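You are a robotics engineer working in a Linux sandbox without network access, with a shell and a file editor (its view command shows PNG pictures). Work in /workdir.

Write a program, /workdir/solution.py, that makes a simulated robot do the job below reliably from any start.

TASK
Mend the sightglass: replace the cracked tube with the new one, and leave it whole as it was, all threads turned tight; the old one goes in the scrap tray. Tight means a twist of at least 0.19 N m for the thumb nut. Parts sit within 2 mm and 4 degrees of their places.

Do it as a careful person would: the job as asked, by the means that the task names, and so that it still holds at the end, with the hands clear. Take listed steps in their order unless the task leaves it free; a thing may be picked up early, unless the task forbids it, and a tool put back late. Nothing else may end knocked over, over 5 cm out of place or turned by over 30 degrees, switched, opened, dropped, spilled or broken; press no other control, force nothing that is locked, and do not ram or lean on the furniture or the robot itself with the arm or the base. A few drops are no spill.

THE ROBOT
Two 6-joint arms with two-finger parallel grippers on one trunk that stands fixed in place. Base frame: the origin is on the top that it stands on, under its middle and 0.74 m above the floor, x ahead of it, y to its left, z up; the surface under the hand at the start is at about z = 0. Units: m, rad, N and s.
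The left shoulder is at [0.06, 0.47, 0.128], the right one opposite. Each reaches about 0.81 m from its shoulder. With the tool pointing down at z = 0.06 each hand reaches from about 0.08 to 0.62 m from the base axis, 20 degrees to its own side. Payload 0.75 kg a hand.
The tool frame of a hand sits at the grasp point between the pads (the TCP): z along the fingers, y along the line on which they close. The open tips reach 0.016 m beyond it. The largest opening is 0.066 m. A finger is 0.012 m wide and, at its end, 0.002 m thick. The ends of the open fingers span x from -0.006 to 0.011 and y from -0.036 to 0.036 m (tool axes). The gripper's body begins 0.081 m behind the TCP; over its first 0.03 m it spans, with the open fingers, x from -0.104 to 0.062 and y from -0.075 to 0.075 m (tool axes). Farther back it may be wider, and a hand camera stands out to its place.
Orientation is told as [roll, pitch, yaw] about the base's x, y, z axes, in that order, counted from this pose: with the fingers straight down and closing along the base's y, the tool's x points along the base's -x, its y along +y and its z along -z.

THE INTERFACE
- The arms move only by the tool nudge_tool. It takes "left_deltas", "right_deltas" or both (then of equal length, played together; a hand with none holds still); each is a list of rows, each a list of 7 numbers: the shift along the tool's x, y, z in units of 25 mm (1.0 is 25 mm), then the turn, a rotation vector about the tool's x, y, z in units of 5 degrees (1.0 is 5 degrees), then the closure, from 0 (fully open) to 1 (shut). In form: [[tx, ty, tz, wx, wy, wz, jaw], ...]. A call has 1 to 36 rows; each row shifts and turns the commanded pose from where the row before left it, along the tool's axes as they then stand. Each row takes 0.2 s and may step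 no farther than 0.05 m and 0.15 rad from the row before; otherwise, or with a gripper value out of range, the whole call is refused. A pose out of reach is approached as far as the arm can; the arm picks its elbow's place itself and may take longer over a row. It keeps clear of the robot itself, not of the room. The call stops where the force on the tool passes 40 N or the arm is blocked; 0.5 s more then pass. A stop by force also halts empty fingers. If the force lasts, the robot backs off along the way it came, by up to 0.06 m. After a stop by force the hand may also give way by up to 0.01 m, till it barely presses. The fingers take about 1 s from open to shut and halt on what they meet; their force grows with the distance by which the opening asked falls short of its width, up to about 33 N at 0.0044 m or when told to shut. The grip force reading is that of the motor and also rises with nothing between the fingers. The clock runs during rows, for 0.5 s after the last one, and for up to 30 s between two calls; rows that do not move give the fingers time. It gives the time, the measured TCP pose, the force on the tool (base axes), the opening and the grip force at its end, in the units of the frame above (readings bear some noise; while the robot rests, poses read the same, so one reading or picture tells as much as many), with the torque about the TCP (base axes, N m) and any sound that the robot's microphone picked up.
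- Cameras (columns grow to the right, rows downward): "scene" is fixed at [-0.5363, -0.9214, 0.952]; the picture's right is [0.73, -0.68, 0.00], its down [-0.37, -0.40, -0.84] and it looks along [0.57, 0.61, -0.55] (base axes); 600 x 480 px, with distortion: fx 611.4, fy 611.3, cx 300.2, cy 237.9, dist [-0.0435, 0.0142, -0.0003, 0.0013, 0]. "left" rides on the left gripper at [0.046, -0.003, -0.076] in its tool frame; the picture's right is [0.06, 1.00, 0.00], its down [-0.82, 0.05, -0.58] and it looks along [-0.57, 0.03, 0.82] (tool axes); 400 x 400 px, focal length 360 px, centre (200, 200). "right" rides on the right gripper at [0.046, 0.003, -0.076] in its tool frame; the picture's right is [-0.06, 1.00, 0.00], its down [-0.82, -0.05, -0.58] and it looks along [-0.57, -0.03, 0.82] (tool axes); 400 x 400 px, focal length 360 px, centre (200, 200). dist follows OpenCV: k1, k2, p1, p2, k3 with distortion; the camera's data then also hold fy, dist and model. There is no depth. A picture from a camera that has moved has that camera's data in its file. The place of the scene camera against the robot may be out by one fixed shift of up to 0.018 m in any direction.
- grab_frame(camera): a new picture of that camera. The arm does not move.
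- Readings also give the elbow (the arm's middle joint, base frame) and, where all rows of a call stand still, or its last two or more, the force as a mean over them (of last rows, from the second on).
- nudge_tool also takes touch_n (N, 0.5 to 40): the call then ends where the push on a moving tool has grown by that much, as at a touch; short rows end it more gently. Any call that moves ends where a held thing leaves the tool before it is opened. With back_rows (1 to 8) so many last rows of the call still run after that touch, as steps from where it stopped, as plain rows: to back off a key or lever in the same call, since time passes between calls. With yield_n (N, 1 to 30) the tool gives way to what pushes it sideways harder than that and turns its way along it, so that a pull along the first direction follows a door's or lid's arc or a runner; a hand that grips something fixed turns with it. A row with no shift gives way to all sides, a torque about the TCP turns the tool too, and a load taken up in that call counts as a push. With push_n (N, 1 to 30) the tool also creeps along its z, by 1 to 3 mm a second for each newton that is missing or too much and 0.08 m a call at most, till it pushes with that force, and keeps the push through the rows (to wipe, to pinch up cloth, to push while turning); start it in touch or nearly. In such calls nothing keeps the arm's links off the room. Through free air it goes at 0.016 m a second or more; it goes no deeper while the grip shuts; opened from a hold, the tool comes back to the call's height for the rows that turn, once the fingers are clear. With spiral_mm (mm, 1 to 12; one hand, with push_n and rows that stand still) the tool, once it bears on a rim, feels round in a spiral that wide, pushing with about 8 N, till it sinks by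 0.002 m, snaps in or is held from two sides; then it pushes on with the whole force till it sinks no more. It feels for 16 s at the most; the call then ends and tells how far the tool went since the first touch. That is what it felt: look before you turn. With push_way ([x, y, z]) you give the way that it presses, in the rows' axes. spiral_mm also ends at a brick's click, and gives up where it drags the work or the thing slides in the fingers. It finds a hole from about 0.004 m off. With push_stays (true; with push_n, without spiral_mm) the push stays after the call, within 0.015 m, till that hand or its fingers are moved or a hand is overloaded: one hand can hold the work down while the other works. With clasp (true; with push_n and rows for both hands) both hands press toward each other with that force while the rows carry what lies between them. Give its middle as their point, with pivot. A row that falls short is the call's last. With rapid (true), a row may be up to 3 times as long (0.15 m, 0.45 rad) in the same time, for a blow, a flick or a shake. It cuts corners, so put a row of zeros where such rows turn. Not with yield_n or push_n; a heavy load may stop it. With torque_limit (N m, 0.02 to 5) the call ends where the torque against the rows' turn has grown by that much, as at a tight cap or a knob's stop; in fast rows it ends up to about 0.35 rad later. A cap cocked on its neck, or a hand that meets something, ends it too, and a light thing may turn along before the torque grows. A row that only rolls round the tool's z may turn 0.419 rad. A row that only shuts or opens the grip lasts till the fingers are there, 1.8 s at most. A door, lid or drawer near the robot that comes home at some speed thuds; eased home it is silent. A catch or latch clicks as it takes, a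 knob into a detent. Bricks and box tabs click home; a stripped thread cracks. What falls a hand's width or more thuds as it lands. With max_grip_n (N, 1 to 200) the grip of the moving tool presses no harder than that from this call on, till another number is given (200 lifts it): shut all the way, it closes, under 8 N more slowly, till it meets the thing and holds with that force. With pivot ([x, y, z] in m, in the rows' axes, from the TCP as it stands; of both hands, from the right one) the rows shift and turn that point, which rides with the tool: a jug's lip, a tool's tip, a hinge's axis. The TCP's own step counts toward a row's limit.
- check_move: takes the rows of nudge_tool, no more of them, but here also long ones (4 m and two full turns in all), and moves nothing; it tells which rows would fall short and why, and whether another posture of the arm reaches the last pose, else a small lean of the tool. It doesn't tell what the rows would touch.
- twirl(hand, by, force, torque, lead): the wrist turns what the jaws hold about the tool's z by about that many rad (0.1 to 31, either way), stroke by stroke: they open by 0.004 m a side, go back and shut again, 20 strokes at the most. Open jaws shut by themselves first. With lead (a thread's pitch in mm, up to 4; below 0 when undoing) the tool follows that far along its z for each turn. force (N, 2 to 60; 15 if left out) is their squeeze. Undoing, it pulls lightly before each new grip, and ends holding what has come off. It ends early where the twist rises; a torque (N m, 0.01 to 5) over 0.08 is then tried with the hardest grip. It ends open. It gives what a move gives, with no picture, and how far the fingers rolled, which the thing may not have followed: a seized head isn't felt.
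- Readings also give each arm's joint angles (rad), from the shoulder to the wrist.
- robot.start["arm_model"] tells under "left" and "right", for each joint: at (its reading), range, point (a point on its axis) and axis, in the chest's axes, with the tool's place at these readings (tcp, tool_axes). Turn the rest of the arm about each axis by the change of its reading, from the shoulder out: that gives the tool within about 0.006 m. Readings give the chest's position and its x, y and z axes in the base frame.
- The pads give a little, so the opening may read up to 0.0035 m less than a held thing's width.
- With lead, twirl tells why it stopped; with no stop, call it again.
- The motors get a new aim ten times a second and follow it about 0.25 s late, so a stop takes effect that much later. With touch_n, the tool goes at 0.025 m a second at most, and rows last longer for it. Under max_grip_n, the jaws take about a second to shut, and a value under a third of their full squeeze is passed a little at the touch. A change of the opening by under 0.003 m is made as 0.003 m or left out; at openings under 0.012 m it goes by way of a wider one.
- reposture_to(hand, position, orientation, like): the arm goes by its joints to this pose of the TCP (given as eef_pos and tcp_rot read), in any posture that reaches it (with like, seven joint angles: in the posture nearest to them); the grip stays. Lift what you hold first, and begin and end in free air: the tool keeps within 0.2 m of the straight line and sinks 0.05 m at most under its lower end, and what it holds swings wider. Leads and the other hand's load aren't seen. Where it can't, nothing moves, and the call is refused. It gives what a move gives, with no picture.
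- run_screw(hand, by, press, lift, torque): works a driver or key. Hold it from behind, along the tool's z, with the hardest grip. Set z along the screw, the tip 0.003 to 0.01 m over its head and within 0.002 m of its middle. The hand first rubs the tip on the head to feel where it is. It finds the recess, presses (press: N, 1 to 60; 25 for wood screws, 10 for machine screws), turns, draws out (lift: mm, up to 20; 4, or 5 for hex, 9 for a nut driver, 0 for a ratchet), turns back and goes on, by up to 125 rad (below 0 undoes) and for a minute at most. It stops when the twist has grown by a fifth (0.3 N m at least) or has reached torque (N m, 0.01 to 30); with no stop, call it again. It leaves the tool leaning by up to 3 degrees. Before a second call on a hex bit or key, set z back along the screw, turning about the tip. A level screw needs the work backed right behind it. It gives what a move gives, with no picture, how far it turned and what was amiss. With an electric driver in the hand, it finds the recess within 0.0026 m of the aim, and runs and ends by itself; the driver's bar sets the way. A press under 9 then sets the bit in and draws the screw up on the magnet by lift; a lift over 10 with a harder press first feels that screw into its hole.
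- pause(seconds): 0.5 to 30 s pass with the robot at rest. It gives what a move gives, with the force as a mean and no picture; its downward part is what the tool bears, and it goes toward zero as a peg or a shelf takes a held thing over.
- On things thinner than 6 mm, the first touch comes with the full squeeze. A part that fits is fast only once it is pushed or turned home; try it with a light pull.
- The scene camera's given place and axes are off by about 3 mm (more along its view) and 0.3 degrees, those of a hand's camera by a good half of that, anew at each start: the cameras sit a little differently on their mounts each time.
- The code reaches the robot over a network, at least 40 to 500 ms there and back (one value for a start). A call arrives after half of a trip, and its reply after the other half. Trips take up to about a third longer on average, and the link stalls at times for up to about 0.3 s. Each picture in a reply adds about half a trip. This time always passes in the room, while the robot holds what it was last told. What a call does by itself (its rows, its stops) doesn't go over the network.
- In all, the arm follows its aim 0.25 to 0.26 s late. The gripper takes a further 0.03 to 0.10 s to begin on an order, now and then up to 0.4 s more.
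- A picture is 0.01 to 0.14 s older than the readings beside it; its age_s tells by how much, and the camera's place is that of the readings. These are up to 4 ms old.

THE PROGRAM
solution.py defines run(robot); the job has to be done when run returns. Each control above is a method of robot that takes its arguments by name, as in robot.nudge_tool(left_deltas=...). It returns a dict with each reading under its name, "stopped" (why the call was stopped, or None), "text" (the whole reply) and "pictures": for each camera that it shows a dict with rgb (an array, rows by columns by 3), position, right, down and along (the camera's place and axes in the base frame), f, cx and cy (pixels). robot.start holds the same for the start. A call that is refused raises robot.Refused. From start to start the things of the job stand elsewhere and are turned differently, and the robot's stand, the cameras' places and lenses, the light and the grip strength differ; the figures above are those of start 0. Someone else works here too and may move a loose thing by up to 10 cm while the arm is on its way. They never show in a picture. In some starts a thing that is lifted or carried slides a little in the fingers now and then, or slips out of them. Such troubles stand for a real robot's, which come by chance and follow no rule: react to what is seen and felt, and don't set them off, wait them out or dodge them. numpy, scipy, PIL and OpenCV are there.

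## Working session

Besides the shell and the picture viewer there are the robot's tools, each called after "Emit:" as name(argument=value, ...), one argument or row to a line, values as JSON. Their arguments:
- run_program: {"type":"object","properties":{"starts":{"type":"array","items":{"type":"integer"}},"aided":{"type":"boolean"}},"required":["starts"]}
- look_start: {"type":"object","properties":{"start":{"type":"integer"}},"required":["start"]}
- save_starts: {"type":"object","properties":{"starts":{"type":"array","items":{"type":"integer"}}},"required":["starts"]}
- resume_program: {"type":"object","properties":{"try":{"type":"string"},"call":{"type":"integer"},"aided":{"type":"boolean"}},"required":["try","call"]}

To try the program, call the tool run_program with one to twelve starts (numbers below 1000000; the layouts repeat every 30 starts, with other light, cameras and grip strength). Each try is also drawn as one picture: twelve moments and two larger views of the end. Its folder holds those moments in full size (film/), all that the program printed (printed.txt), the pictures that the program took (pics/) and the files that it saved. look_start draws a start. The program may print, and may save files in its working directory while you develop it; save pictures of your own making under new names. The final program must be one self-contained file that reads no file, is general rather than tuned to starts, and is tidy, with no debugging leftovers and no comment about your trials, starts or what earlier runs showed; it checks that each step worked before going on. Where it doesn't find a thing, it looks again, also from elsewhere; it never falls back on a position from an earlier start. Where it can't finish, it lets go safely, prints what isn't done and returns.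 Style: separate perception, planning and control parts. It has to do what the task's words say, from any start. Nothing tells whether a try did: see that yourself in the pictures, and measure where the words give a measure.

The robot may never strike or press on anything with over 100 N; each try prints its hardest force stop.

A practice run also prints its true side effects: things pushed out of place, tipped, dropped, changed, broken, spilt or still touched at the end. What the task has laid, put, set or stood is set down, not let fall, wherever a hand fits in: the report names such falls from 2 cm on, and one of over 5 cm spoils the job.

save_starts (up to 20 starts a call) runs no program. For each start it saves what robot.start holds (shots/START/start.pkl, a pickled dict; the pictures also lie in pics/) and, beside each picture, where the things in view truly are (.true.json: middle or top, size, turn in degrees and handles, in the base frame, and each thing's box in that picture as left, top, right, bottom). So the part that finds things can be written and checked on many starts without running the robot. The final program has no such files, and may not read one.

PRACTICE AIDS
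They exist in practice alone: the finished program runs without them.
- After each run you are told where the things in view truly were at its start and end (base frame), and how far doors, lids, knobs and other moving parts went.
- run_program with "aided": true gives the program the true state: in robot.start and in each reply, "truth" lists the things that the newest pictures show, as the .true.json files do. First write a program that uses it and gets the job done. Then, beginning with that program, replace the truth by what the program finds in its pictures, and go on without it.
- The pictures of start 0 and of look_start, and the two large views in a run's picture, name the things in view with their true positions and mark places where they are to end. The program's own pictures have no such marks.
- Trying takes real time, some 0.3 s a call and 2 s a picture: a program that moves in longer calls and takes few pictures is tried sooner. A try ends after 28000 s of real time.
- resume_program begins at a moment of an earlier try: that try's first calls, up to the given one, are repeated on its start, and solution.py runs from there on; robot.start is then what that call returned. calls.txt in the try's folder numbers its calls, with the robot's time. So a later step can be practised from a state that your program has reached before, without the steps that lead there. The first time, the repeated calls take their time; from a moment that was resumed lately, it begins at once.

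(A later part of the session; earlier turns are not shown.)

```bash
cd /workdir; wc -l src/*.py; cat src/10_geometry.py src/20_parts.py
```

```text
  190 src/10_geometry.py
  158 src/20_parts.py
  258 src/30_perception.py
  169 src/35_finding.py
  120 src/40_planning.py
  366 src/50_arm.py
  379 src/60_skills.py
  236 src/70_job.py
 1876 total
import cv2
import numpy as np
from scipy import ndimage
from scipy.spatial.transform import Rotation

# --------------------------------------------------------------------------------------
# Geometry
# --------------------------------------------------------------------------------------

MM = 0.001
DEG = np.pi / 180
FINGERS_DOWN = np.diag([-1.0, 1.0, -1.0])
BLUE_LINE = 2


def rot(vector):
    return cv2.Rodrigues(np.asarray(vector, float))[0]


def rotvec(matrix):
    return Rotation.from_matrix(matrix).as_rotvec()


def pose(position=(0, 0, 0), axes=None):
    T = np.eye(4)
    T[:3, 3] = position
    if axes is not None:
        T[:3, :3] = axes
    return T


def inverse(T):
    return pose(-T[:3, :3].T @ T[:3, 3], T[:3, :3].T)


def apply(T, points):
    return np.asarray(points) @ T[:3, :3].T + T[:3, 3]


def orthonormal(matrix):
    u, _, v = np.linalg.svd(np.asarray(matrix, float))
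    return u @ v


def upright(x, y, z=0.0, yaw=0.0):
    return pose((x, y, z), rot((0, 0, yaw)))


def pointing_down(position, yaw):
    return pose(position, rot((0, 0, yaw)) @ FINGERS_DOWN)


def raised(T, height):
    return pose((0, 0, height)) @ T


def at_height(T, z):
    return raised(T, z - T[2, 3])


def displaced(T, step):
    """T shifted by step[:3] and turned about its own origin by step[3:], in outer axes."""
    return pose(T[:3, 3] + step[:3], rot(step[3:]) @ T[:3, :3])


def gap(start, goal):
    """The step that displaces start to goal."""
    return np.r_[goal[:3, 3] - start[:3, 3], rotvec(goal[:3, :3] @ start[:3, :3].T)]


def heading(T):
    """Turn about the vertical, for parts and for a hand that points down alike."""
    return np.arctan2(-T[0, 1], T[1, 1])


def tilt(T):
    return np.arccos(min(1.0, abs(T[2, 2])))


def wrapped(angle, period=2 * np.pi):
    return (angle + period / 2) % period - period / 2


def direction(angle):
    return np.array([np.cos(angle), np.sin(angle), 0.0])


def grid(centre, reach, step):
    """Places on a level square round centre."""
    x, y = np.meshgrid(*[np.arange(-r, r + step / 2, step) for r in np.broadcast_to(reach, 2)])
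    return np.c_[x.ravel(), y.ravel(), 0 * x.ravel()] + centre


def spread(shift, turn):
    """Six standard deviations of a pose, each given as one number or as three."""
    return np.r_[np.broadcast_to(shift, 3), np.broadcast_to(turn, 3)] + 1e-7


class Shape:
    """A rigid thing made of parallel cylinders, with the edges that show in pictures.

    solids   (x, y, inner radius, outer radius, bottom, top): these hide what lies behind
    circles  (x, y, radius, z, contrast)
    walls    (x, y, radius, bottom, top, contrast): the two outlines of a cylinder
    lines    (from, to, contrast)
    blocks   (outward normals, offsets): convex lumps, which do so too
    contrast is +1 where the outside is brighter, -1 where it is darker, 0 for either, and
    BLUE_LINE for a printed line.
    """

    def __init__(self, solids=(), circles=(), walls=(), lines=(), blocks=(), opaque=True):
        self.solids, self.circles, self.walls = list(solids), list(circles), list(walls)
        self.lines, self.blocks, self.opaque = list(lines), list(blocks), opaque

    def __add__(self, other):
        return Shape(self.solids + other.solids, self.circles + other.circles,
                     self.walls + other.walls, self.lines + other.lines,
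                     self.blocks + other.blocks, self.opaque and other.opaque)

    def distance(self, points):
        """How far each point is from the thing, with its bores counted as filled."""
        x, y, z = np.asarray(points).T
        gaps = [np.maximum(np.hypot(x - cx, y - cy) - outer, np.maximum(z0 - z, z - z1))
                for cx, cy, _, outer, z0, z1 in self.solids]
        gaps += [(points @ normals.T - offsets).max(1) for normals, offsets in self.blocks]
        return np.min(gaps, axis=0)

    def hull(self):
        """Points round the rims of the solids."""
        ring = np.array([direction(a) for a in np.arange(0, 360, 15) * DEG])
        return np.concatenate([ring * outer + (x, y, z) for x, y, _, outer, *ends in self.solids
                               for z in ends])

    def edges(self, eye, step):
        """Points on the edges as seen from eye: place, tangent, outward way, contrast."""
        runs = [(np.zeros((0, 3)), 0, 0, 0)]
        for x, y, r, z, contrast in self.circles:
            a = np.linspace(0, 2 * np.pi, max(16, int(2 * np.pi * r / step)), endpoint=False)
            out = np.c_[np.cos(a), np.sin(a), 0 * a]
            runs.append((out * r + (x, y, z), np.cross((0, 0, 1), out), out, contrast))
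        for x, y, r, z0, z1, contrast in self.walls:
            dx, dy = eye[0] - x, eye[1] - y
            half = np.arccos(r / max(np.hypot(dx, dy), r))
            n = max(2, int((z1 - z0) / step))
            rise = np.outer(z0 + (z1 - z0) * (np.arange(n) + 0.5) / n, (0, 0, 1))
            for side in (half, -half):
                out = direction(np.arctan2(dy, dx) + side)
                runs.append((rise + out * r + (x, y, 0), (0, 0, 1), out, contrast))
        for a, b, contrast in self.lines:
            way = np.subtract(b, a)
            n = max(2, int(np.linalg.norm(way) / step))
            along = way / np.linalg.norm(way)
            runs.append((a + np.outer((np.arange(n) + 0.5) / n, way), along,
                         np.cross(along, (0, 0, 1)), contrast))
        points, tangents, outward = (
            np.concatenate([np.broadcast_to(run[k], run[0].shape) for run in runs])
            for k in range(3))
        return points, tangents, outward, np.concatenate([np.full(len(r[0]), r[3]) for r in runs])

    def hides(self, points, eye, skin=0.3 * MM):
        """Which points lie behind this thing, as seen from eye."""
        ray = eye - points
        rise = np.where(abs(ray[:, 2]) < 1e-9, 1e-9, ray[:, 2])
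        run = (ray[:, :2] ** 2).sum(1) + 1e-12
        hidden = np.zeros(len(points), bool)
        for x, y, inner, outer, z0, z1 in self.solids if self.opaque else ():
            a, b = (z0 + skin - points[:, 2]) / rise, (z1 - skin - points[:, 2]) / rise
            first, last = np.clip(np.minimum(a, b), 0, 1), np.clip(np.maximum(a, b), 0, 1)
            origin = points[:, :2] - (x, y)
            closest = np.clip(-(origin * ray[:, :2]).sum(1) / run, first, last)
            near, enter, leave = (np.hypot(*(origin + ray[:, :2] * t[:, None]).T)
                                  for t in (closest, first, last))
            in_wall = np.maximum(enter, leave) > inner + skin * (inner > 0)
            hidden |= (last > first) & (near < outer - skin) & in_wall
        for normals, offsets in self.blocks:
            outside, closing = points @ normals.T - offsets + skin, -ray @ normals.T
            crossing = outside / np.where(abs(closing) < 1e-9, 1e-9, closing)
            first = np.where(closing >= 0, crossing, 0).max(1)
            hidden |= np.where(closing < 0, crossing, 1).min(1) > np.maximum(first, 0)
        return hidden


class Body:
    """A shape at a pose. With a spread, a fit to pictures may move it by about that much."""

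    def __init__(self, shape, T, spread=None):
        self.shape, self.T, self.spread = shape, T, spread
        self.support = 0.0
        self.points = 0
        self.information = None


# --------------------------------------------------------------------------------------
# The parts. Each has its origin in the middle of its foot.
# --------------------------------------------------------------------------------------

ROD_PLACES = [0.044 * direction(k * 120 * DEG) for k in range(3)]
NUT_SEAT, THREAD_START, ROD_TOP = 0.146, 0.152, 0.160
TRAY_FLOOR = 0.004


def polygon(corners, contrast=0):
    return Shape(lines=[(corners[k - 1], corners[k], contrast) for k in range(len(corners))])


def box(half_x, half_y, top):
    corners = [(x * half_x, y * half_y, top) for x, y in ((1, 1), (-1, 1), (-1, -1), (1, -1))]
    block = np.r_[np.eye(3), -np.eye(3)[:2]], np.array([half_x, half_y, top, half_x, half_y])
    return polygon(corners) + Shape(blocks=[block])


def nut_shape():
    knob, stem, foot, neck, top = 0.0125, 0.0075, 0.009, 0.0225, 0.036
    return Shape([(0, 0, 0, 0.012, neck, top), (0, 0, 0, stem, 0, neck), (0, 0, 0, foot, 0, 0.003)],
                 [(0, 0, 0.012, top, 1), (0, 0, knob, neck, 1), (0, 0, foot, 0.002, 0)],
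                 [(0, 0, knob, 0.024, 0.035, 1), (0, 0, stem, 0.004, neck, 0)])


def flange_shape():
    bore, lip, rim = 0.0173, 0.0252, 0.0539
    return Shape([(0, 0, bore, rim, 0.005, 0.011), (0, 0, bore, 0.0193, 0.011, 0.030),
                  (0, 0, bore, lip, 0.030, 0.0337)],
                 [(0, 0, rim, 0.011, 0), (0, 0, rim, 0.005, 0), (0, 0, lip, 0.0337, 0),
                  (0, 0, bore, 0.0337, 1)]
                 + [(x, y, 0.0034, 0.011, 0) for x, y, _ in ROD_PLACES])


def stand_shape():
    rim, rod, shelf = 0.0539, 0.0029, 0.0594
    rods = Shape([(x, y, 0, rod, shelf, ROD_TOP) for x, y, _ in ROD_PLACES],
                 [(x, y, rod, ROD_TOP - 0.0003, 0) for x, y, _ in ROD_PLACES],
                 [(x, y, rod, shelf, ROD_TOP, 0) for x, y, _ in ROD_PLACES])
    return rods + box(0.0601, 0.0697, 0.006) + Shape(
        [(0, 0, 0, rim, 0.0535, shelf), (0, 0, 0, 0.02, 0, 0.0535)], [(0, 0, rim, shelf, 0)])


def seal_shape():
    hole, skirt, outer, lid, top = 0.0179, 0.0225, 0.025, 0.008, 0.011
    return Shape([(0, 0, skirt, outer, 0, top), (0, 0, hole, outer, lid, top)],
                 [(0, 0, outer, top, 0), (0, 0, outer, 0, 0), (0, 0, hole, top, 0),
                  (0, 0, hole, lid, 0)])


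def tube_shape(clear):
    inner, outer, top = 0.0183, 0.0219, 0.0755
    rings = [(0, 0, outer, z, BLUE_LINE) for z in (0.0147, 0.038, 0.0623)]
    return Shape([(0, 0, inner, outer, 0, top)],
                 [(0, 0, outer, top, 0), (0, 0, outer, 0, 0)] + (rings if clear else []),
                 [(0, 0, outer, 0, top, 0)], opaque=not clear)


def leaflet_shape():
    half, front, ridge, top = 0.21, -0.096, 0.055, 0.265
    face = np.array([0, -top, ridge - front]) / np.hypot(top, ridge - front)
    normals = np.array([face, (1, 0, 0), (-1, 0, 0), (0, 1, 0), (0, 0, 1)])
    corners = [(-half, front, 0.004), (half, front, 0.004), (half, ridge, top), (-half, ridge, top)]
    offsets = np.array([face @ corners[0], half, half, -front, top])
    return polygon(corners) + Shape(blocks=[(normals, offsets)])


NUT, FLANGE, STAND = nut_shape(), flange_shape(), stand_shape()
NEW_TUBE, OLD_TUBE = tube_shape(True), tube_shape(False)
UPPER_SEAL, LOWER_SEAL = seal_shape(), Shape([(0, 0, 0.0225, 0.025, 0, 0.011)])
TRAY, LEAFLET = box(0.0746, 0.0597, 0.036), leaflet_shape()
MAST = Shape([(0, 0, 0, 0.047, 0, 0.05), (0, 0, 0, 0.033, 0, 0.11)]
             + [(0.023 - z / 3, 0, 0, 0.025, z, z + 0.05) for z in np.arange(0.11, 0.5, 0.05)])
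ARM_BASE = Shape([(0, 0, 0, 0.10, 0, 0.02), (0, 0, 0, 0.062, 0, 0.18)])

# The outline of one finger as its camera sees it, in tool axes, from its gripping face.
FINGER = np.array([[17.3, 23.8, -30.0], [8.2, 3.1, 16.5], [8.2, 0.0, 16.5],
                   [-1.5, 0.0, 16.5], [-21.7, 5.7, -40.0]]) * MM
FINGER_TIP = 0.0165
JAW_TRAVEL = 0.066


def finger_outlines(opening):
    return [FINGER * (1, side, 1) + (0, side * opening / 2, 0) for side in (-1, 1)]


def fingers_shape(opening):
    return Shape(lines=[(outline[k], outline[k + 1], 0)
                        for outline in finger_outlines(opening) for k in (0, 2, 3)])


def hand_hull(opening):
    """Points on the fingers and under the gripper's body, in tool axes."""
    tip, root = np.linspace((8, 3, 16), (-2, 3, 16), 5), np.linspace((25, 45, -81), (-36, 45, -81), 5)
    finger = np.linspace(tip, root, 12).reshape(-1, 3) * MM + (0, opening / 2, 0)
    return np.concatenate([finger, finger * (1, -1, 1),
                           grid((-0.021, 0, -0.081), (0.083, 0.075), 0.015),
                           grid((-0.025, 0, -0.115), (0.105, 0.075), 0.03)])


class Part(Body):
    """A thing that the hands handle, with the way it is gripped.

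    The TCP stands height above its foot and offset from its axis, in tool axes. The jaws
    come down with the given opening and read width when they hold it.
    """

    GRIPS = {NUT: (0.039, (0, 0, 0), 0.036, 0.0245),
             FLANGE: (0.036, (0, 0, 0), 0.066, 0.0483),
             NEW_TUBE: (0.075, (0, 0, 0), 0.058, 0.0427),
             OLD_TUBE: (0.075, (0, 0, 0), 0.056, 0.0427),
             UPPER_SEAL: (0.0225, (-0.0033, 0.0215, 0), 0.022, 0.007)}

    def __init__(self, name, shape, T):
        super().__init__(shape, T)
        self.name = name
        self.height, self.offset, self.opening, self.width = self.GRIPS[shape]
        self.hold = None

    def grip_pose(self, yaw, T=None):
        """The tool's pose for gripping the part where it is, or where it would be at T."""
        middle = apply(self.T if T is None else T, (0, 0, self.height))
        return pointing_down(middle, yaw) @ pose(self.offset)


class Glass:
    """The sight glass and the parts that sit in it."""

    SEATS = {OLD_TUBE: 0.061, NEW_TUBE: 0.061, UPPER_SEAL: 0.129, FLANGE: 0.136}

    def __init__(self, stand, tube=OLD_TUBE):
        self.stand = Body(STAND, stand)
        self.lower_seal = Body(LOWER_SEAL, raised(stand, 0.058))
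        self.tube = Part("cracked tube", tube, raised(stand, self.SEATS[tube]))
        self.upper_seal = Part("upper seal", UPPER_SEAL, raised(stand, self.SEATS[UPPER_SEAL]))
        self.flange = Part("top flange", FLANGE, raised(stand, self.SEATS[FLANGE]))
        self.nuts = [Part("thumb nut", NUT, stand @ pose(place + (0, 0, NUT_SEAT)))
                     for place in ROD_PLACES]
        self.rod_yaws = heading(stand) + np.arange(3) * 120 * DEG
        self.seated = [self.tube, self.upper_seal, self.flange, *self.nuts]

    def seat(self, part):
        """Where a part belongs; for a nut, where it meets the thread of its rod."""
        if part.shape is NUT:
            return self.stand.T @ pose(ROD_PLACES[self.nuts.index(part)] + (0, 0, THREAD_START))
        return raised(self.stand.T, self.SEATS[part.shape])

    def bodies(self):
        return [self.stand, self.lower_seal, *self.seated]

    def remove(self, part):
        self.seated.remove(part)

    def add(self, part):
        self.seated.append(part)
```

```bash
cd /workdir; cat src/30_perception.py src/35_finding.py
```

```text
# --------------------------------------------------------------------------------------
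# Perception: fitting shapes to the edges in pictures
# --------------------------------------------------------------------------------------

def camera_pose(picture):
    axes = np.array([picture["right"], picture["down"], picture["along"]]).T
    return pose(picture["position"], orthonormal(axes))


class View:
    """A picture with its camera's pose. With a spread, a fit may correct that pose."""

    def __init__(self, picture, T=None, spread=None):
        self.rgb = np.asarray(picture["rgb"])
        self.T = camera_pose(picture) if T is None else T
        self.spread = spread
        self.information = None
        self.focal = np.array([picture["f"], picture.get("fy", picture["f"])])
        self.centre = np.array([picture["cx"], picture["cy"]]) - 0.5
        if "dist" in picture:
            K = np.eye(3)
            K[:2, :2], K[:2, 2] = np.diag(self.focal), self.centre
            self.rgb = cv2.undistort(self.rgb, K, np.asarray(picture["dist"], float))
        self.tone = cv2.GaussianBlur(16 * np.sqrt(self.rgb.astype(np.float32) + 4), (0, 0), 0.8)
        self.gx = cv2.Sobel(self.tone, cv2.CV_32F, 1, 0, scale=1 / 8)
        self.gy = cv2.Sobel(self.tone, cv2.CV_32F, 0, 1, scale=1 / 8)
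        blueness = self.tone @ np.float32([-0.4, -0.6, 1.0])
        self.blue = blueness - cv2.GaussianBlur(blueness, (0, 0), 3.0)
        self.clear = np.zeros(self.rgb.shape[:2], np.uint8)
        self.clear[3:-3, 3:-3] = 1

    def local(self, points):
        return (np.asarray(points) - self.T[:3, 3]) @ self.T[:3, :3]

    def project(self, points):
        X = self.local(points)
        return X[..., :2] / np.maximum(X[..., 2:], 1e-3) * self.focal + self.centre

    def rays(self, pixels):
        flat = (np.asarray(pixels) - self.centre) / self.focal
        return np.concatenate([flat, np.ones_like(flat[..., :1])], -1) @ self.T[:3, :3].T

    def on_plane(self, pixels, z):
        ray = self.rays(pixels)
        return self.T[:3, 3] + ray * (z - self.T[2, 3]) / np.minimum(ray[..., 2:], -1e-3)

    def index(self, points):
        """Row and column of each point; what is out of the picture falls on its border."""
        X = self.local(points)
        pixels = X[..., :2] / np.maximum(X[..., 2:], 1e-3) * self.focal + self.centre + 0.5
        pixels = np.clip(pixels * (X[..., 2:] > 0.02), 0, np.array(self.clear.shape[::-1]) - 1)
        return pixels[..., 1].astype(int), pixels[..., 0].astype(int)

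    def shows(self, points):
        """Which points fall on the part of the picture that the fingers leave free."""
        return self.clear[self.index(points)] > 0

    def shade(self, points):
        return np.median(self.rgb[self.index(points)].mean(-1))

    def mask_fingers(self, tool, opening):
        height = self.clear.shape[0]
        covered = np.zeros_like(self.clear)
        for side, outline in zip((-1, 1), finger_outlines(opening)):
            u = self.project(apply(tool, outline))
            outer, lower = u[0] + 3 * (u[0] - u[1]), u[4] + 2 * (u[4] - u[3])
            corner = (outer[0] + side * height, 3 * height)
            cv2.fillPoly(covered, [np.round([outer, *u, lower, corner]).astype(np.int32)], 1)
        self.clear[cv2.dilate(covered, np.ones((7, 7), np.uint8)) > 0] = 0

    def mask(self, body):
        outline = cv2.convexHull(self.project(apply(body.T, body.shape.hull())).astype(np.int32))
        cv2.fillConvexPoly(self.clear, outline, 0)
        cv2.polylines(self.clear, [outline], True, 0, 7)

    def edge_candidates(self, pixels, normals, contrast, reach):
        """Offsets and strengths of the edges that cross each normal within reach pixels."""
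        t = np.arange(-reach, reach + 0.01, 0.5)
        tangents = np.c_[-normals[:, 1], normals[:, 0]]
        across = along = blue = 0
        for k in (-1.5, 0, 1.5):
            at = pixels[:, None] + normals[:, None] * t[:, None] + k * tangents[:, None]
            at = at.astype(np.float32)
            gx, gy, line = (cv2.remap(g, at[..., 0], at[..., 1], cv2.INTER_LINEAR) / 3
                            for g in (self.gx, self.gy, self.blue))
            blue = blue + line
            across = across + gx * normals[:, None, :1] + gy * normals[:, None, 1:]
            along = along + gx * tangents[:, None, :1] + gy * tangents[:, None, 1:]
        strength = np.sqrt((across ** 2).mean(2))
        fitting = np.sqrt((along ** 2).mean(2)) < 0.5 * strength + 0.3
        fitting &= across.mean(2) * contrast[:, None] >= 0
        printed = contrast == BLUE_LINE
        strength[printed], fitting[printed] = blue[printed], True
        a, b, c = strength[:, :-2], strength[:, 1:-1], strength[:, 2:]
        peak = (b > a) & (b >= c) & (b > 0.5) & fitting[:, 1:-1]
        offset = t[1:-1] + 0.25 * (a - c) / np.minimum(a - 2 * b + c, -1e-6)
        return np.where(peak, offset, 0), np.where(peak, b ** 2 / (b ** 2 + 4), 0)


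class Outline:
    """The edge points of one body that a view should show."""

    def __init__(self, view, body, others=(), spacing=5.0, clipped=True):
        eye = view.T[:3, 3]
        distance = np.linalg.norm(body.T[:3, 3] - eye)
        step = np.clip(spacing * distance / view.focal[0], 0.8 * MM, 8 * MM)
        own, tangents, outward, contrast = body.shape.edges(apply(inverse(body.T), eye), step)
        points = apply(body.T, own)
        keep = view.shows(points) | (not clipped)
        for other in {body, *others}:
            back = inverse(other.T)
            keep &= ~other.shape.hides(apply(back, points), apply(back, eye))
        self.view, self.body = view, body
        self.own, self.contrast, points = own[keep], contrast[keep], points[keep]
        self.pixels = view.project(points)
        t, o = (view.project(points + 1e-4 * v[keep] @ body.T[:3, :3].T) - self.pixels
                for v in (tangents, outward))
        normals = np.c_[t[:, 1], -t[:, 0]] / (np.linalg.norm(t, axis=1)[:, None] + 1e-12)
        self.normals = normals * np.where((normals * o).sum(1) < 0, -1, 1)[:, None]
        self.offsets = self.strengths = None

    def search(self, reach):
        self.offsets, self.strengths = self.view.edge_candidates(
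            self.pixels, self.normals, self.contrast, reach)

    def match(self, sigma):
        """Each point's distance to its edge, the trust in that, and its pixels per metre."""
        view, points = self.view, apply(self.body.T, self.own)
        moved = ((view.project(points) - self.pixels) * self.normals).sum(1)
        miss = self.offsets - moved[:, None]
        weight = self.strengths * np.exp(-0.5 * (miss / sigma) ** 2)
        if sigma < 2.5:
            weight = weight * (weight == weight.max(1, keepdims=True))
        total = weight.sum(1)
        X, n = view.local(points), self.normals * view.focal
        depth = np.maximum(X[:, 2:], 1e-3)
        slope = np.c_[n, -(n * X[:, :2] / depth).sum(1)] / depth @ view.T[:3, :3].T
        return (weight * miss).sum(1) / (total + 1e-9), total / (total + 0.15), slope, points


def fit(views, bodies, blur=4.0, anchors=None, screens=()):
    """Move all views and bodies that have a spread until the edges agree.

    blur is how many pixels the first guess may be off by; anchors are the poses that the
    spreads refer to, where these differ from the first guess; screens only hide edges.
    """
    free = [item for item in [*views, *bodies] if item.spread is not None]
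    anchors = {**{item: item.T for item in free}, **(anchors or {})}
    columns = {item: slice(6 * k, 6 * k + 6) for k, item in enumerate(free)}
    prior = np.concatenate([np.zeros(0)] + [item.spread ** -2.0 for item in free])
    stages = [s for s in (12.0, 8.0, 5.0, 3.0, 2.0, 1.4) if s <= blur] + [1.0, 1.0]
    for sigma in stages:
        outlines = [Outline(view, body, [*bodies, *screens]) for view in views for body in bodies]
        outlines = [outline for outline in outlines if len(outline.own)]
        for outline in outlines:
            outline.search(int(3 * sigma) + 2)
        for _ in range(4):
            H, g = np.zeros((len(prior), len(prior))), np.zeros(len(prior))
            trusts = {body: [np.zeros(0)] for body in bodies}
            for outline in outlines:
                miss, trust, slope, points = outline.match(sigma)
                trusts[outline.body].append(trust)
                J = np.zeros((len(miss), len(prior)))
                for item, sign in ((outline.view, -1), (outline.body, 1)):
                    if item in columns:
                        lever = np.cross(points - item.T[:3, 3], slope)
                        J[:, columns[item]] = sign * np.c_[slope, lever]
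                weight = trust / (4 * sigma ** 2)
                H += J.T @ (J * weight[:, None])
                g += J.T @ (weight * miss)
            if not free:
                break
            strayed = np.concatenate([gap(anchors[item], item.T) for item in free])
            step = np.linalg.solve(H + np.diag(prior), g - prior * strayed)
            for item in free:
                item.T = displaced(item.T, step[columns[item]])
                item.information = H[columns[item], columns[item]]
    for body in bodies:
        trust = np.concatenate(trusts[body])
        body.points, body.support = len(trust), trust.sum() / max(len(trust), 1)


def support(bodies):
    return sum(b.support * b.points for b in bodies) / max(1, sum(b.points for b in bodies))


class EdgeMap:
    """Edge strength of a view by direction, blurred, for scoring many guesses quickly."""

    BINS = 24

    def __init__(self, view, blur=1.5):
        power = (view.gx ** 2 + view.gy ** 2).mean(2)
        angle = np.arctan2(view.gy.mean(2), view.gx.mean(2))

        def soften(power, share=1.0):
            m = (power / (power + 9) * share * view.clear).astype(np.float32)
            m = cv2.GaussianBlur(cv2.dilate(m, None), (0, 0), blur)
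            return m - cv2.GaussianBlur(m, (0, 0), 8 * blur)

        maps = [soften(power, np.maximum(0, np.cos(angle - 2 * np.pi * k / self.BINS)) ** 8)
                for k in range(self.BINS)]
        either = np.maximum(maps, np.roll(maps, self.BINS // 2, 0))
        self.maps = np.concatenate([maps, either, [soften(view.blue.clip(0) ** 2)]])

    def layers(self, normals, contrast, roll=0.0):
        angle = np.arctan2(normals[:, 1], normals[:, 0]) + roll + np.pi * (contrast < 0)
        layer = np.round(angle / (2 * np.pi) * self.BINS).astype(int) % self.BINS
        return np.where(contrast == BLUE_LINE, 2 * self.BINS, layer + self.BINS * (contrast == 0))

    def best_shift(self, pixels, layers, reach):
        """The shift of all pixels, up to reach, that puts most of them on their edges."""
        height, width = self.maps.shape[1:]
        total = np.zeros((2 * reach + 1, 2 * reach + 1), np.float32)
        for (x, y), layer in zip(np.round(pixels).astype(int) - reach, layers):
            x0, y0 = max(x, 0), max(y, 0)
            x1, y1 = min(x + 2 * reach + 1, width), min(y + 2 * reach + 1, height)
            if x1 > x0 and y1 > y0:
                total[y0 - y:y1 - y, x0 - x:x1 - x] += self.maps[layer, y0:y1, x0:x1]
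        row, column = np.unravel_index(total.argmax(), total.shape)
        return total[row, column] / max(len(pixels), 1), np.array([column, row]) - reach


def align_roughly(view, bodies, item, reach, scales=(1.0,), rolls=(0.0,)):
    """Slide the bodies' outline over the picture and move item, a view or body, to match."""
    shown = bodies if item is view else [item]
    outlines = [Outline(view, body, bodies, spacing=8.0) for body in shown]
    pixels, normals, contrast = (np.concatenate([getattr(o, name) for o in outlines])
                                 for name in ("pixels", "normals", "contrast"))
    if len(pixels) < 10:
        return
    edges, middle, found = EdgeMap(view), pixels.mean(0), []
    for scale in scales:
        for roll in rolls:
            warped = (pixels - middle) @ (scale * rot((0, 0, roll))[:2, :2]).T + middle
            score, shift = edges.best_shift(warped, edges.layers(normals, contrast, roll), reach)
            found.append((score, warped + shift))
    target = max(found, key=lambda f: f[0])[1]
    anchor = item.T

    def misses(step):
        item.T = displaced(anchor, step * item.spread)
        seen = np.concatenate([view.project(apply(o.body.T, o.own)) for o in outlines])
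        return np.r_[(seen - target).ravel() / np.sqrt(len(target)), step]

    misses(least_squares(misses, np.zeros(6))[0])


def least_squares(misses, x, rounds=5):
    """Gauss-Newton on parameters of about unit size; gives the solution and its covariance."""
    for _ in range(rounds):
        r = misses(x)
        J = np.array([misses(x + 1e-3 * e) - r for e in np.eye(len(x))]).T / 1e-3
        covariance = np.linalg.inv(J.T @ J)
        x = x - covariance @ J.T @ r
    return x, covariance


# --------------------------------------------------------------------------------------
# Perception: searching pictures for things
# --------------------------------------------------------------------------------------

TABLE_CELLS = (61, 101)
TABLE = grid((0.15, 0.1, 0), (0.3, 0.5), 0.01)
SURE = 0.5
AMBER, RED = (18, 48), (-20, 15)


def outline_scores(view, edges, bodies, places):
    """How well the edges agree with the bodies, when these are shifted to each place."""
    scores = np.zeros(len(places))
    tile = 0.3 * np.linalg.norm(places - view.T[:3, 3], axis=1).min()
    tiles = np.floor((places[:, :2] - places[:, :2].min(0)) / tile) @ (1, 1000)
    for key in np.unique(tiles):
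        members = np.flatnonzero(tiles == key)
        middle = places[members].mean(0)
        if view.local(middle)[2] < 0.03:
            continue
        moved = [Body(body.shape, pose(middle) @ body.T) for body in bodies]
        outlines = [Outline(view, body, moved, spacing=7.0, clipped=False) for body in moved]
        points = np.concatenate([apply(o.body.T, o.own) for o in outlines])
        layers = np.concatenate([edges.layers(o.normals, o.contrast) for o in outlines])
        rows, columns = view.index(points + (places[members] - middle)[:, None])
        scores[members] = (edges.maps[layers, rows, columns] * view.clear[rows, columns]).mean(1)
    return scores


def search(views, build, places, turns=(np.eye(3),), count=3, blur=1.5, apart=0.015):
    """The best few poses, from places and turns, for the bodies that build makes of a pose."""
    if not len(places):
        return []
    maps = [EdgeMap(view, blur) for view in views]
    scores = np.array([sum(outline_scores(view, edges, build(pose(axes=turn)), places)
                           for view, edges in zip(views, maps)) for turn in turns])
    best, found = scores.max(0), []
    for _ in range(count):
        k = best.argmax()
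        found.append((best[k], pose(places[k], turns[scores[:, k].argmax()])))
        best[np.linalg.norm(places - places[k], axis=1) < apart] = -np.inf
    return found


def yaws(first, last, step):
    return [rot((0, 0, yaw * DEG)) for yaw in np.arange(first, last, step)]


def coloured_places(view, hues, z, count=3):
    """Where the largest patches of a strong colour lie, if they are at height z."""
    hsv = cv2.cvtColor(cv2.GaussianBlur(view.rgb, (0, 0), 0.8), cv2.COLOR_RGB2HSV).astype(float)
    mask = ((2 * hsv[..., 0] - hues[0]) % 360 < hues[1] - hues[0]) & (hsv[..., 1] > 110)
    labels, n = ndimage.label(ndimage.binary_closing(mask & (hsv[..., 2] > 35), iterations=2))
    sizes = np.bincount(labels.ravel(), minlength=2)[1:]
    places = [view.on_plane(np.array(ndimage.center_of_mass(labels == k + 1))[::-1], z)
              for k in np.argsort(-sizes)[:10] if sizes[k] >= 8]
    return [place * (1, 1, 0) for place in places if np.hypot(*place[:2]) < 0.8][:count]


def bare_table(views, things, centre):
    """For each place of TABLE, how far round it some view shows nothing but plain table."""
    bare = np.zeros(len(TABLE), bool)
    for view in views:
        seen, at = in_sight(view, TABLE + (0, 0, MM), things), view.index(TABLE)
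        sample = seen & (np.linalg.norm(TABLE - centre, axis=1) < 0.3)
        if sample.sum() > 50:
            colour = cv2.GaussianBlur(view.tone, (0, 0), 1.0)[at]
            ratio = colour / np.median(colour[sample], axis=0)
            edge = np.sqrt((view.gx ** 2 + view.gy ** 2).mean(2))[at]
            bare |= seen & (abs(ratio.mean(1) - 1) < 0.15) & (np.ptp(ratio, axis=1) < 0.05) & (edge < 3)
    bare = ndimage.median_filter(bare.reshape(TABLE_CELLS[::-1]), 3)
    return 0.01 * ndimage.distance_transform_edt(np.pad(bare, 1))[1:-1, 1:-1].ravel()


def in_sight(view, points, screens):
    seen = view.shows(points)
    for screen in screens:
        back = inverse(screen.T)
        seen &= ~screen.shape.hides(apply(back, points), apply(back, view.T[:3, 3]))
    return seen


def find_standing(views, shape, places, screens, count=3):
    """Bodies of this shape that stand upright at one of the places, the surest first."""
    def build(T):
        return [Body(shape, T)]

    middles = places + shape.hull().mean(0)
    places = places[np.any([in_sight(view, middles, screens) for view in views], axis=0)]
    found = []
    for _, T in search(views, build, places, count=count, blur=1.2, apart=0.02):
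        body = Body(shape, T, spread((3 * MM, 3 * MM, 1 * MM), (0.2 * DEG, 0.2 * DEG, 0)))
        fit(views, [body], 3.0, screens=screens)
        if shape is FLANGE:
            turns = [body.T[:3, :3] @ turn for turn in yaws(-60, 60, 2)]
            body.T = search(views, build, body.T[None, :3, 3], turns, count=1, blur=1.0)[0][1]
            body.spread[5] = 3 * DEG
            fit(views, [body], 2.0, screens=screens)
        whole = min(len(Outline(view, body, clipped=False).own) for view in views)
        if body.points > 0.55 * whole:
            found.append(body)
    return sorted(found, key=lambda body: -body.support)


def glass_guesses(view):
    """Poses at which a view may show the sight glass, told by its amber tube."""
    places = [grid(place, 0.05, 0.004) for place in coloured_places(view, AMBER, 0.1)]
    places = np.concatenate([np.zeros((0, 3)), *places])
    return [T for _, T in search([view], lambda T: Glass(T).bodies(), places, yaws(0, 360, 5), 2)]


def find_large(views, shape, places, turns, screens, blur):
    """The surest body of this shape at one of the places and turns, or None."""
    found = []
    for _, T in search(views, lambda T: [Body(shape, T)], places, turns, 5, blur, apart=0.04):
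        body = Body(shape, T, spread((0.01, 0.01, MM), (0, 0, 3 * DEG)))
        fit(views, [body], 8.0, screens=screens)
        found.append(Body(shape, upright(*body.T[:2, 3], 0, heading(body.T))))
        found[-1].support = body.support * min(1, body.points / 40)
    best = max(found, key=lambda body: body.support, default=None)
    say('NOTE find_large', [(round(b.support, 2), b.T[:2, 3], round(heading(b.T) / DEG)) for b in found])
    return best if best and best.support > 0.45 else None


def find_leaflet(views, screens):
    places = grid((0.45, 0.2, 0), (0.2, 0.4), 0.008)
    return find_large(views, LEAFLET, places, yaws(-150, -29, 3), screens, 3.0)


def find_tray(views, screens):
    places = [grid(place, 0.08, 0.004) for view in views
              for place in coloured_places(view, RED, 0.02, 1)]
    places = np.concatenate([np.zeros((0, 3)), *places])
    return find_large(views, TRAY, places, yaws(0, 180, 4), screens, 2.0)


def find_hold(view, part):
    """How a part sits in the fingers, between which it may have slid and swung."""
    pads = np.array([0, 0, FINGER_TIP / 2])

    def build(T):
        return [Body(part.shape, T @ pose(-pads) @ part.hold)]

    places = grid(0, (0.009, 0.012), MM)[:, [0, 2, 1]] + pads + (0, 0, 0.004)
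    turns = [rot((0, angle * DEG, 0)) for angle in range(-20, 21, 2)]
    guesses = [build(T)[0] for _, T in search([view], build, places, turns, blur=2.0, apart=0.003)]
    unmoved = Body(part.shape, part.hold)
    for body in (unmoved, *guesses):
        slack = 1 if body is unmoved else 3
        body.spread = spread((slack * MM, MM, 0.8 * slack * MM),
                             (0.4 * DEG, 0.4 * slack * DEG, 3 * DEG * (part.shape is FLANGE)))
        fit([view], [body], 5.0)
    best = max(guesses, key=lambda body: body.support)
    say('  hold', part.name, 'unmoved %.2f best %.2f' % (unmoved.support, best.support), gap(part.hold, best.T) * np.r_[[1e3] * 3, [1 / DEG] * 3], 'NOTE slid' if best.support > unmoved.support + 0.04 else '')
    return best.T if best.support > unmoved.support + 0.04 else unmoved.T


def seal_clings(view, tube):
    """Whether a dark ring stands out on both sides of the tube's foot."""
    eye = apply(inverse(tube.T), view.T[:3, 3])
    for side in (-1, 1):
        arc = np.array([direction(np.arctan2(eye[1], eye[0]) + side * a * DEG) for a in range(62, 80, 2)])
        ring = min(view.shade(apply(tube.T, r * arc + (0, 0, z)))
                   for r in (0.0235, 0.025) for z in (0.007, 0.001, -0.005))
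        if ring > 0.55 * view.shade(apply(tube.T, 0.033 * arc)):
            return False
    return True
```

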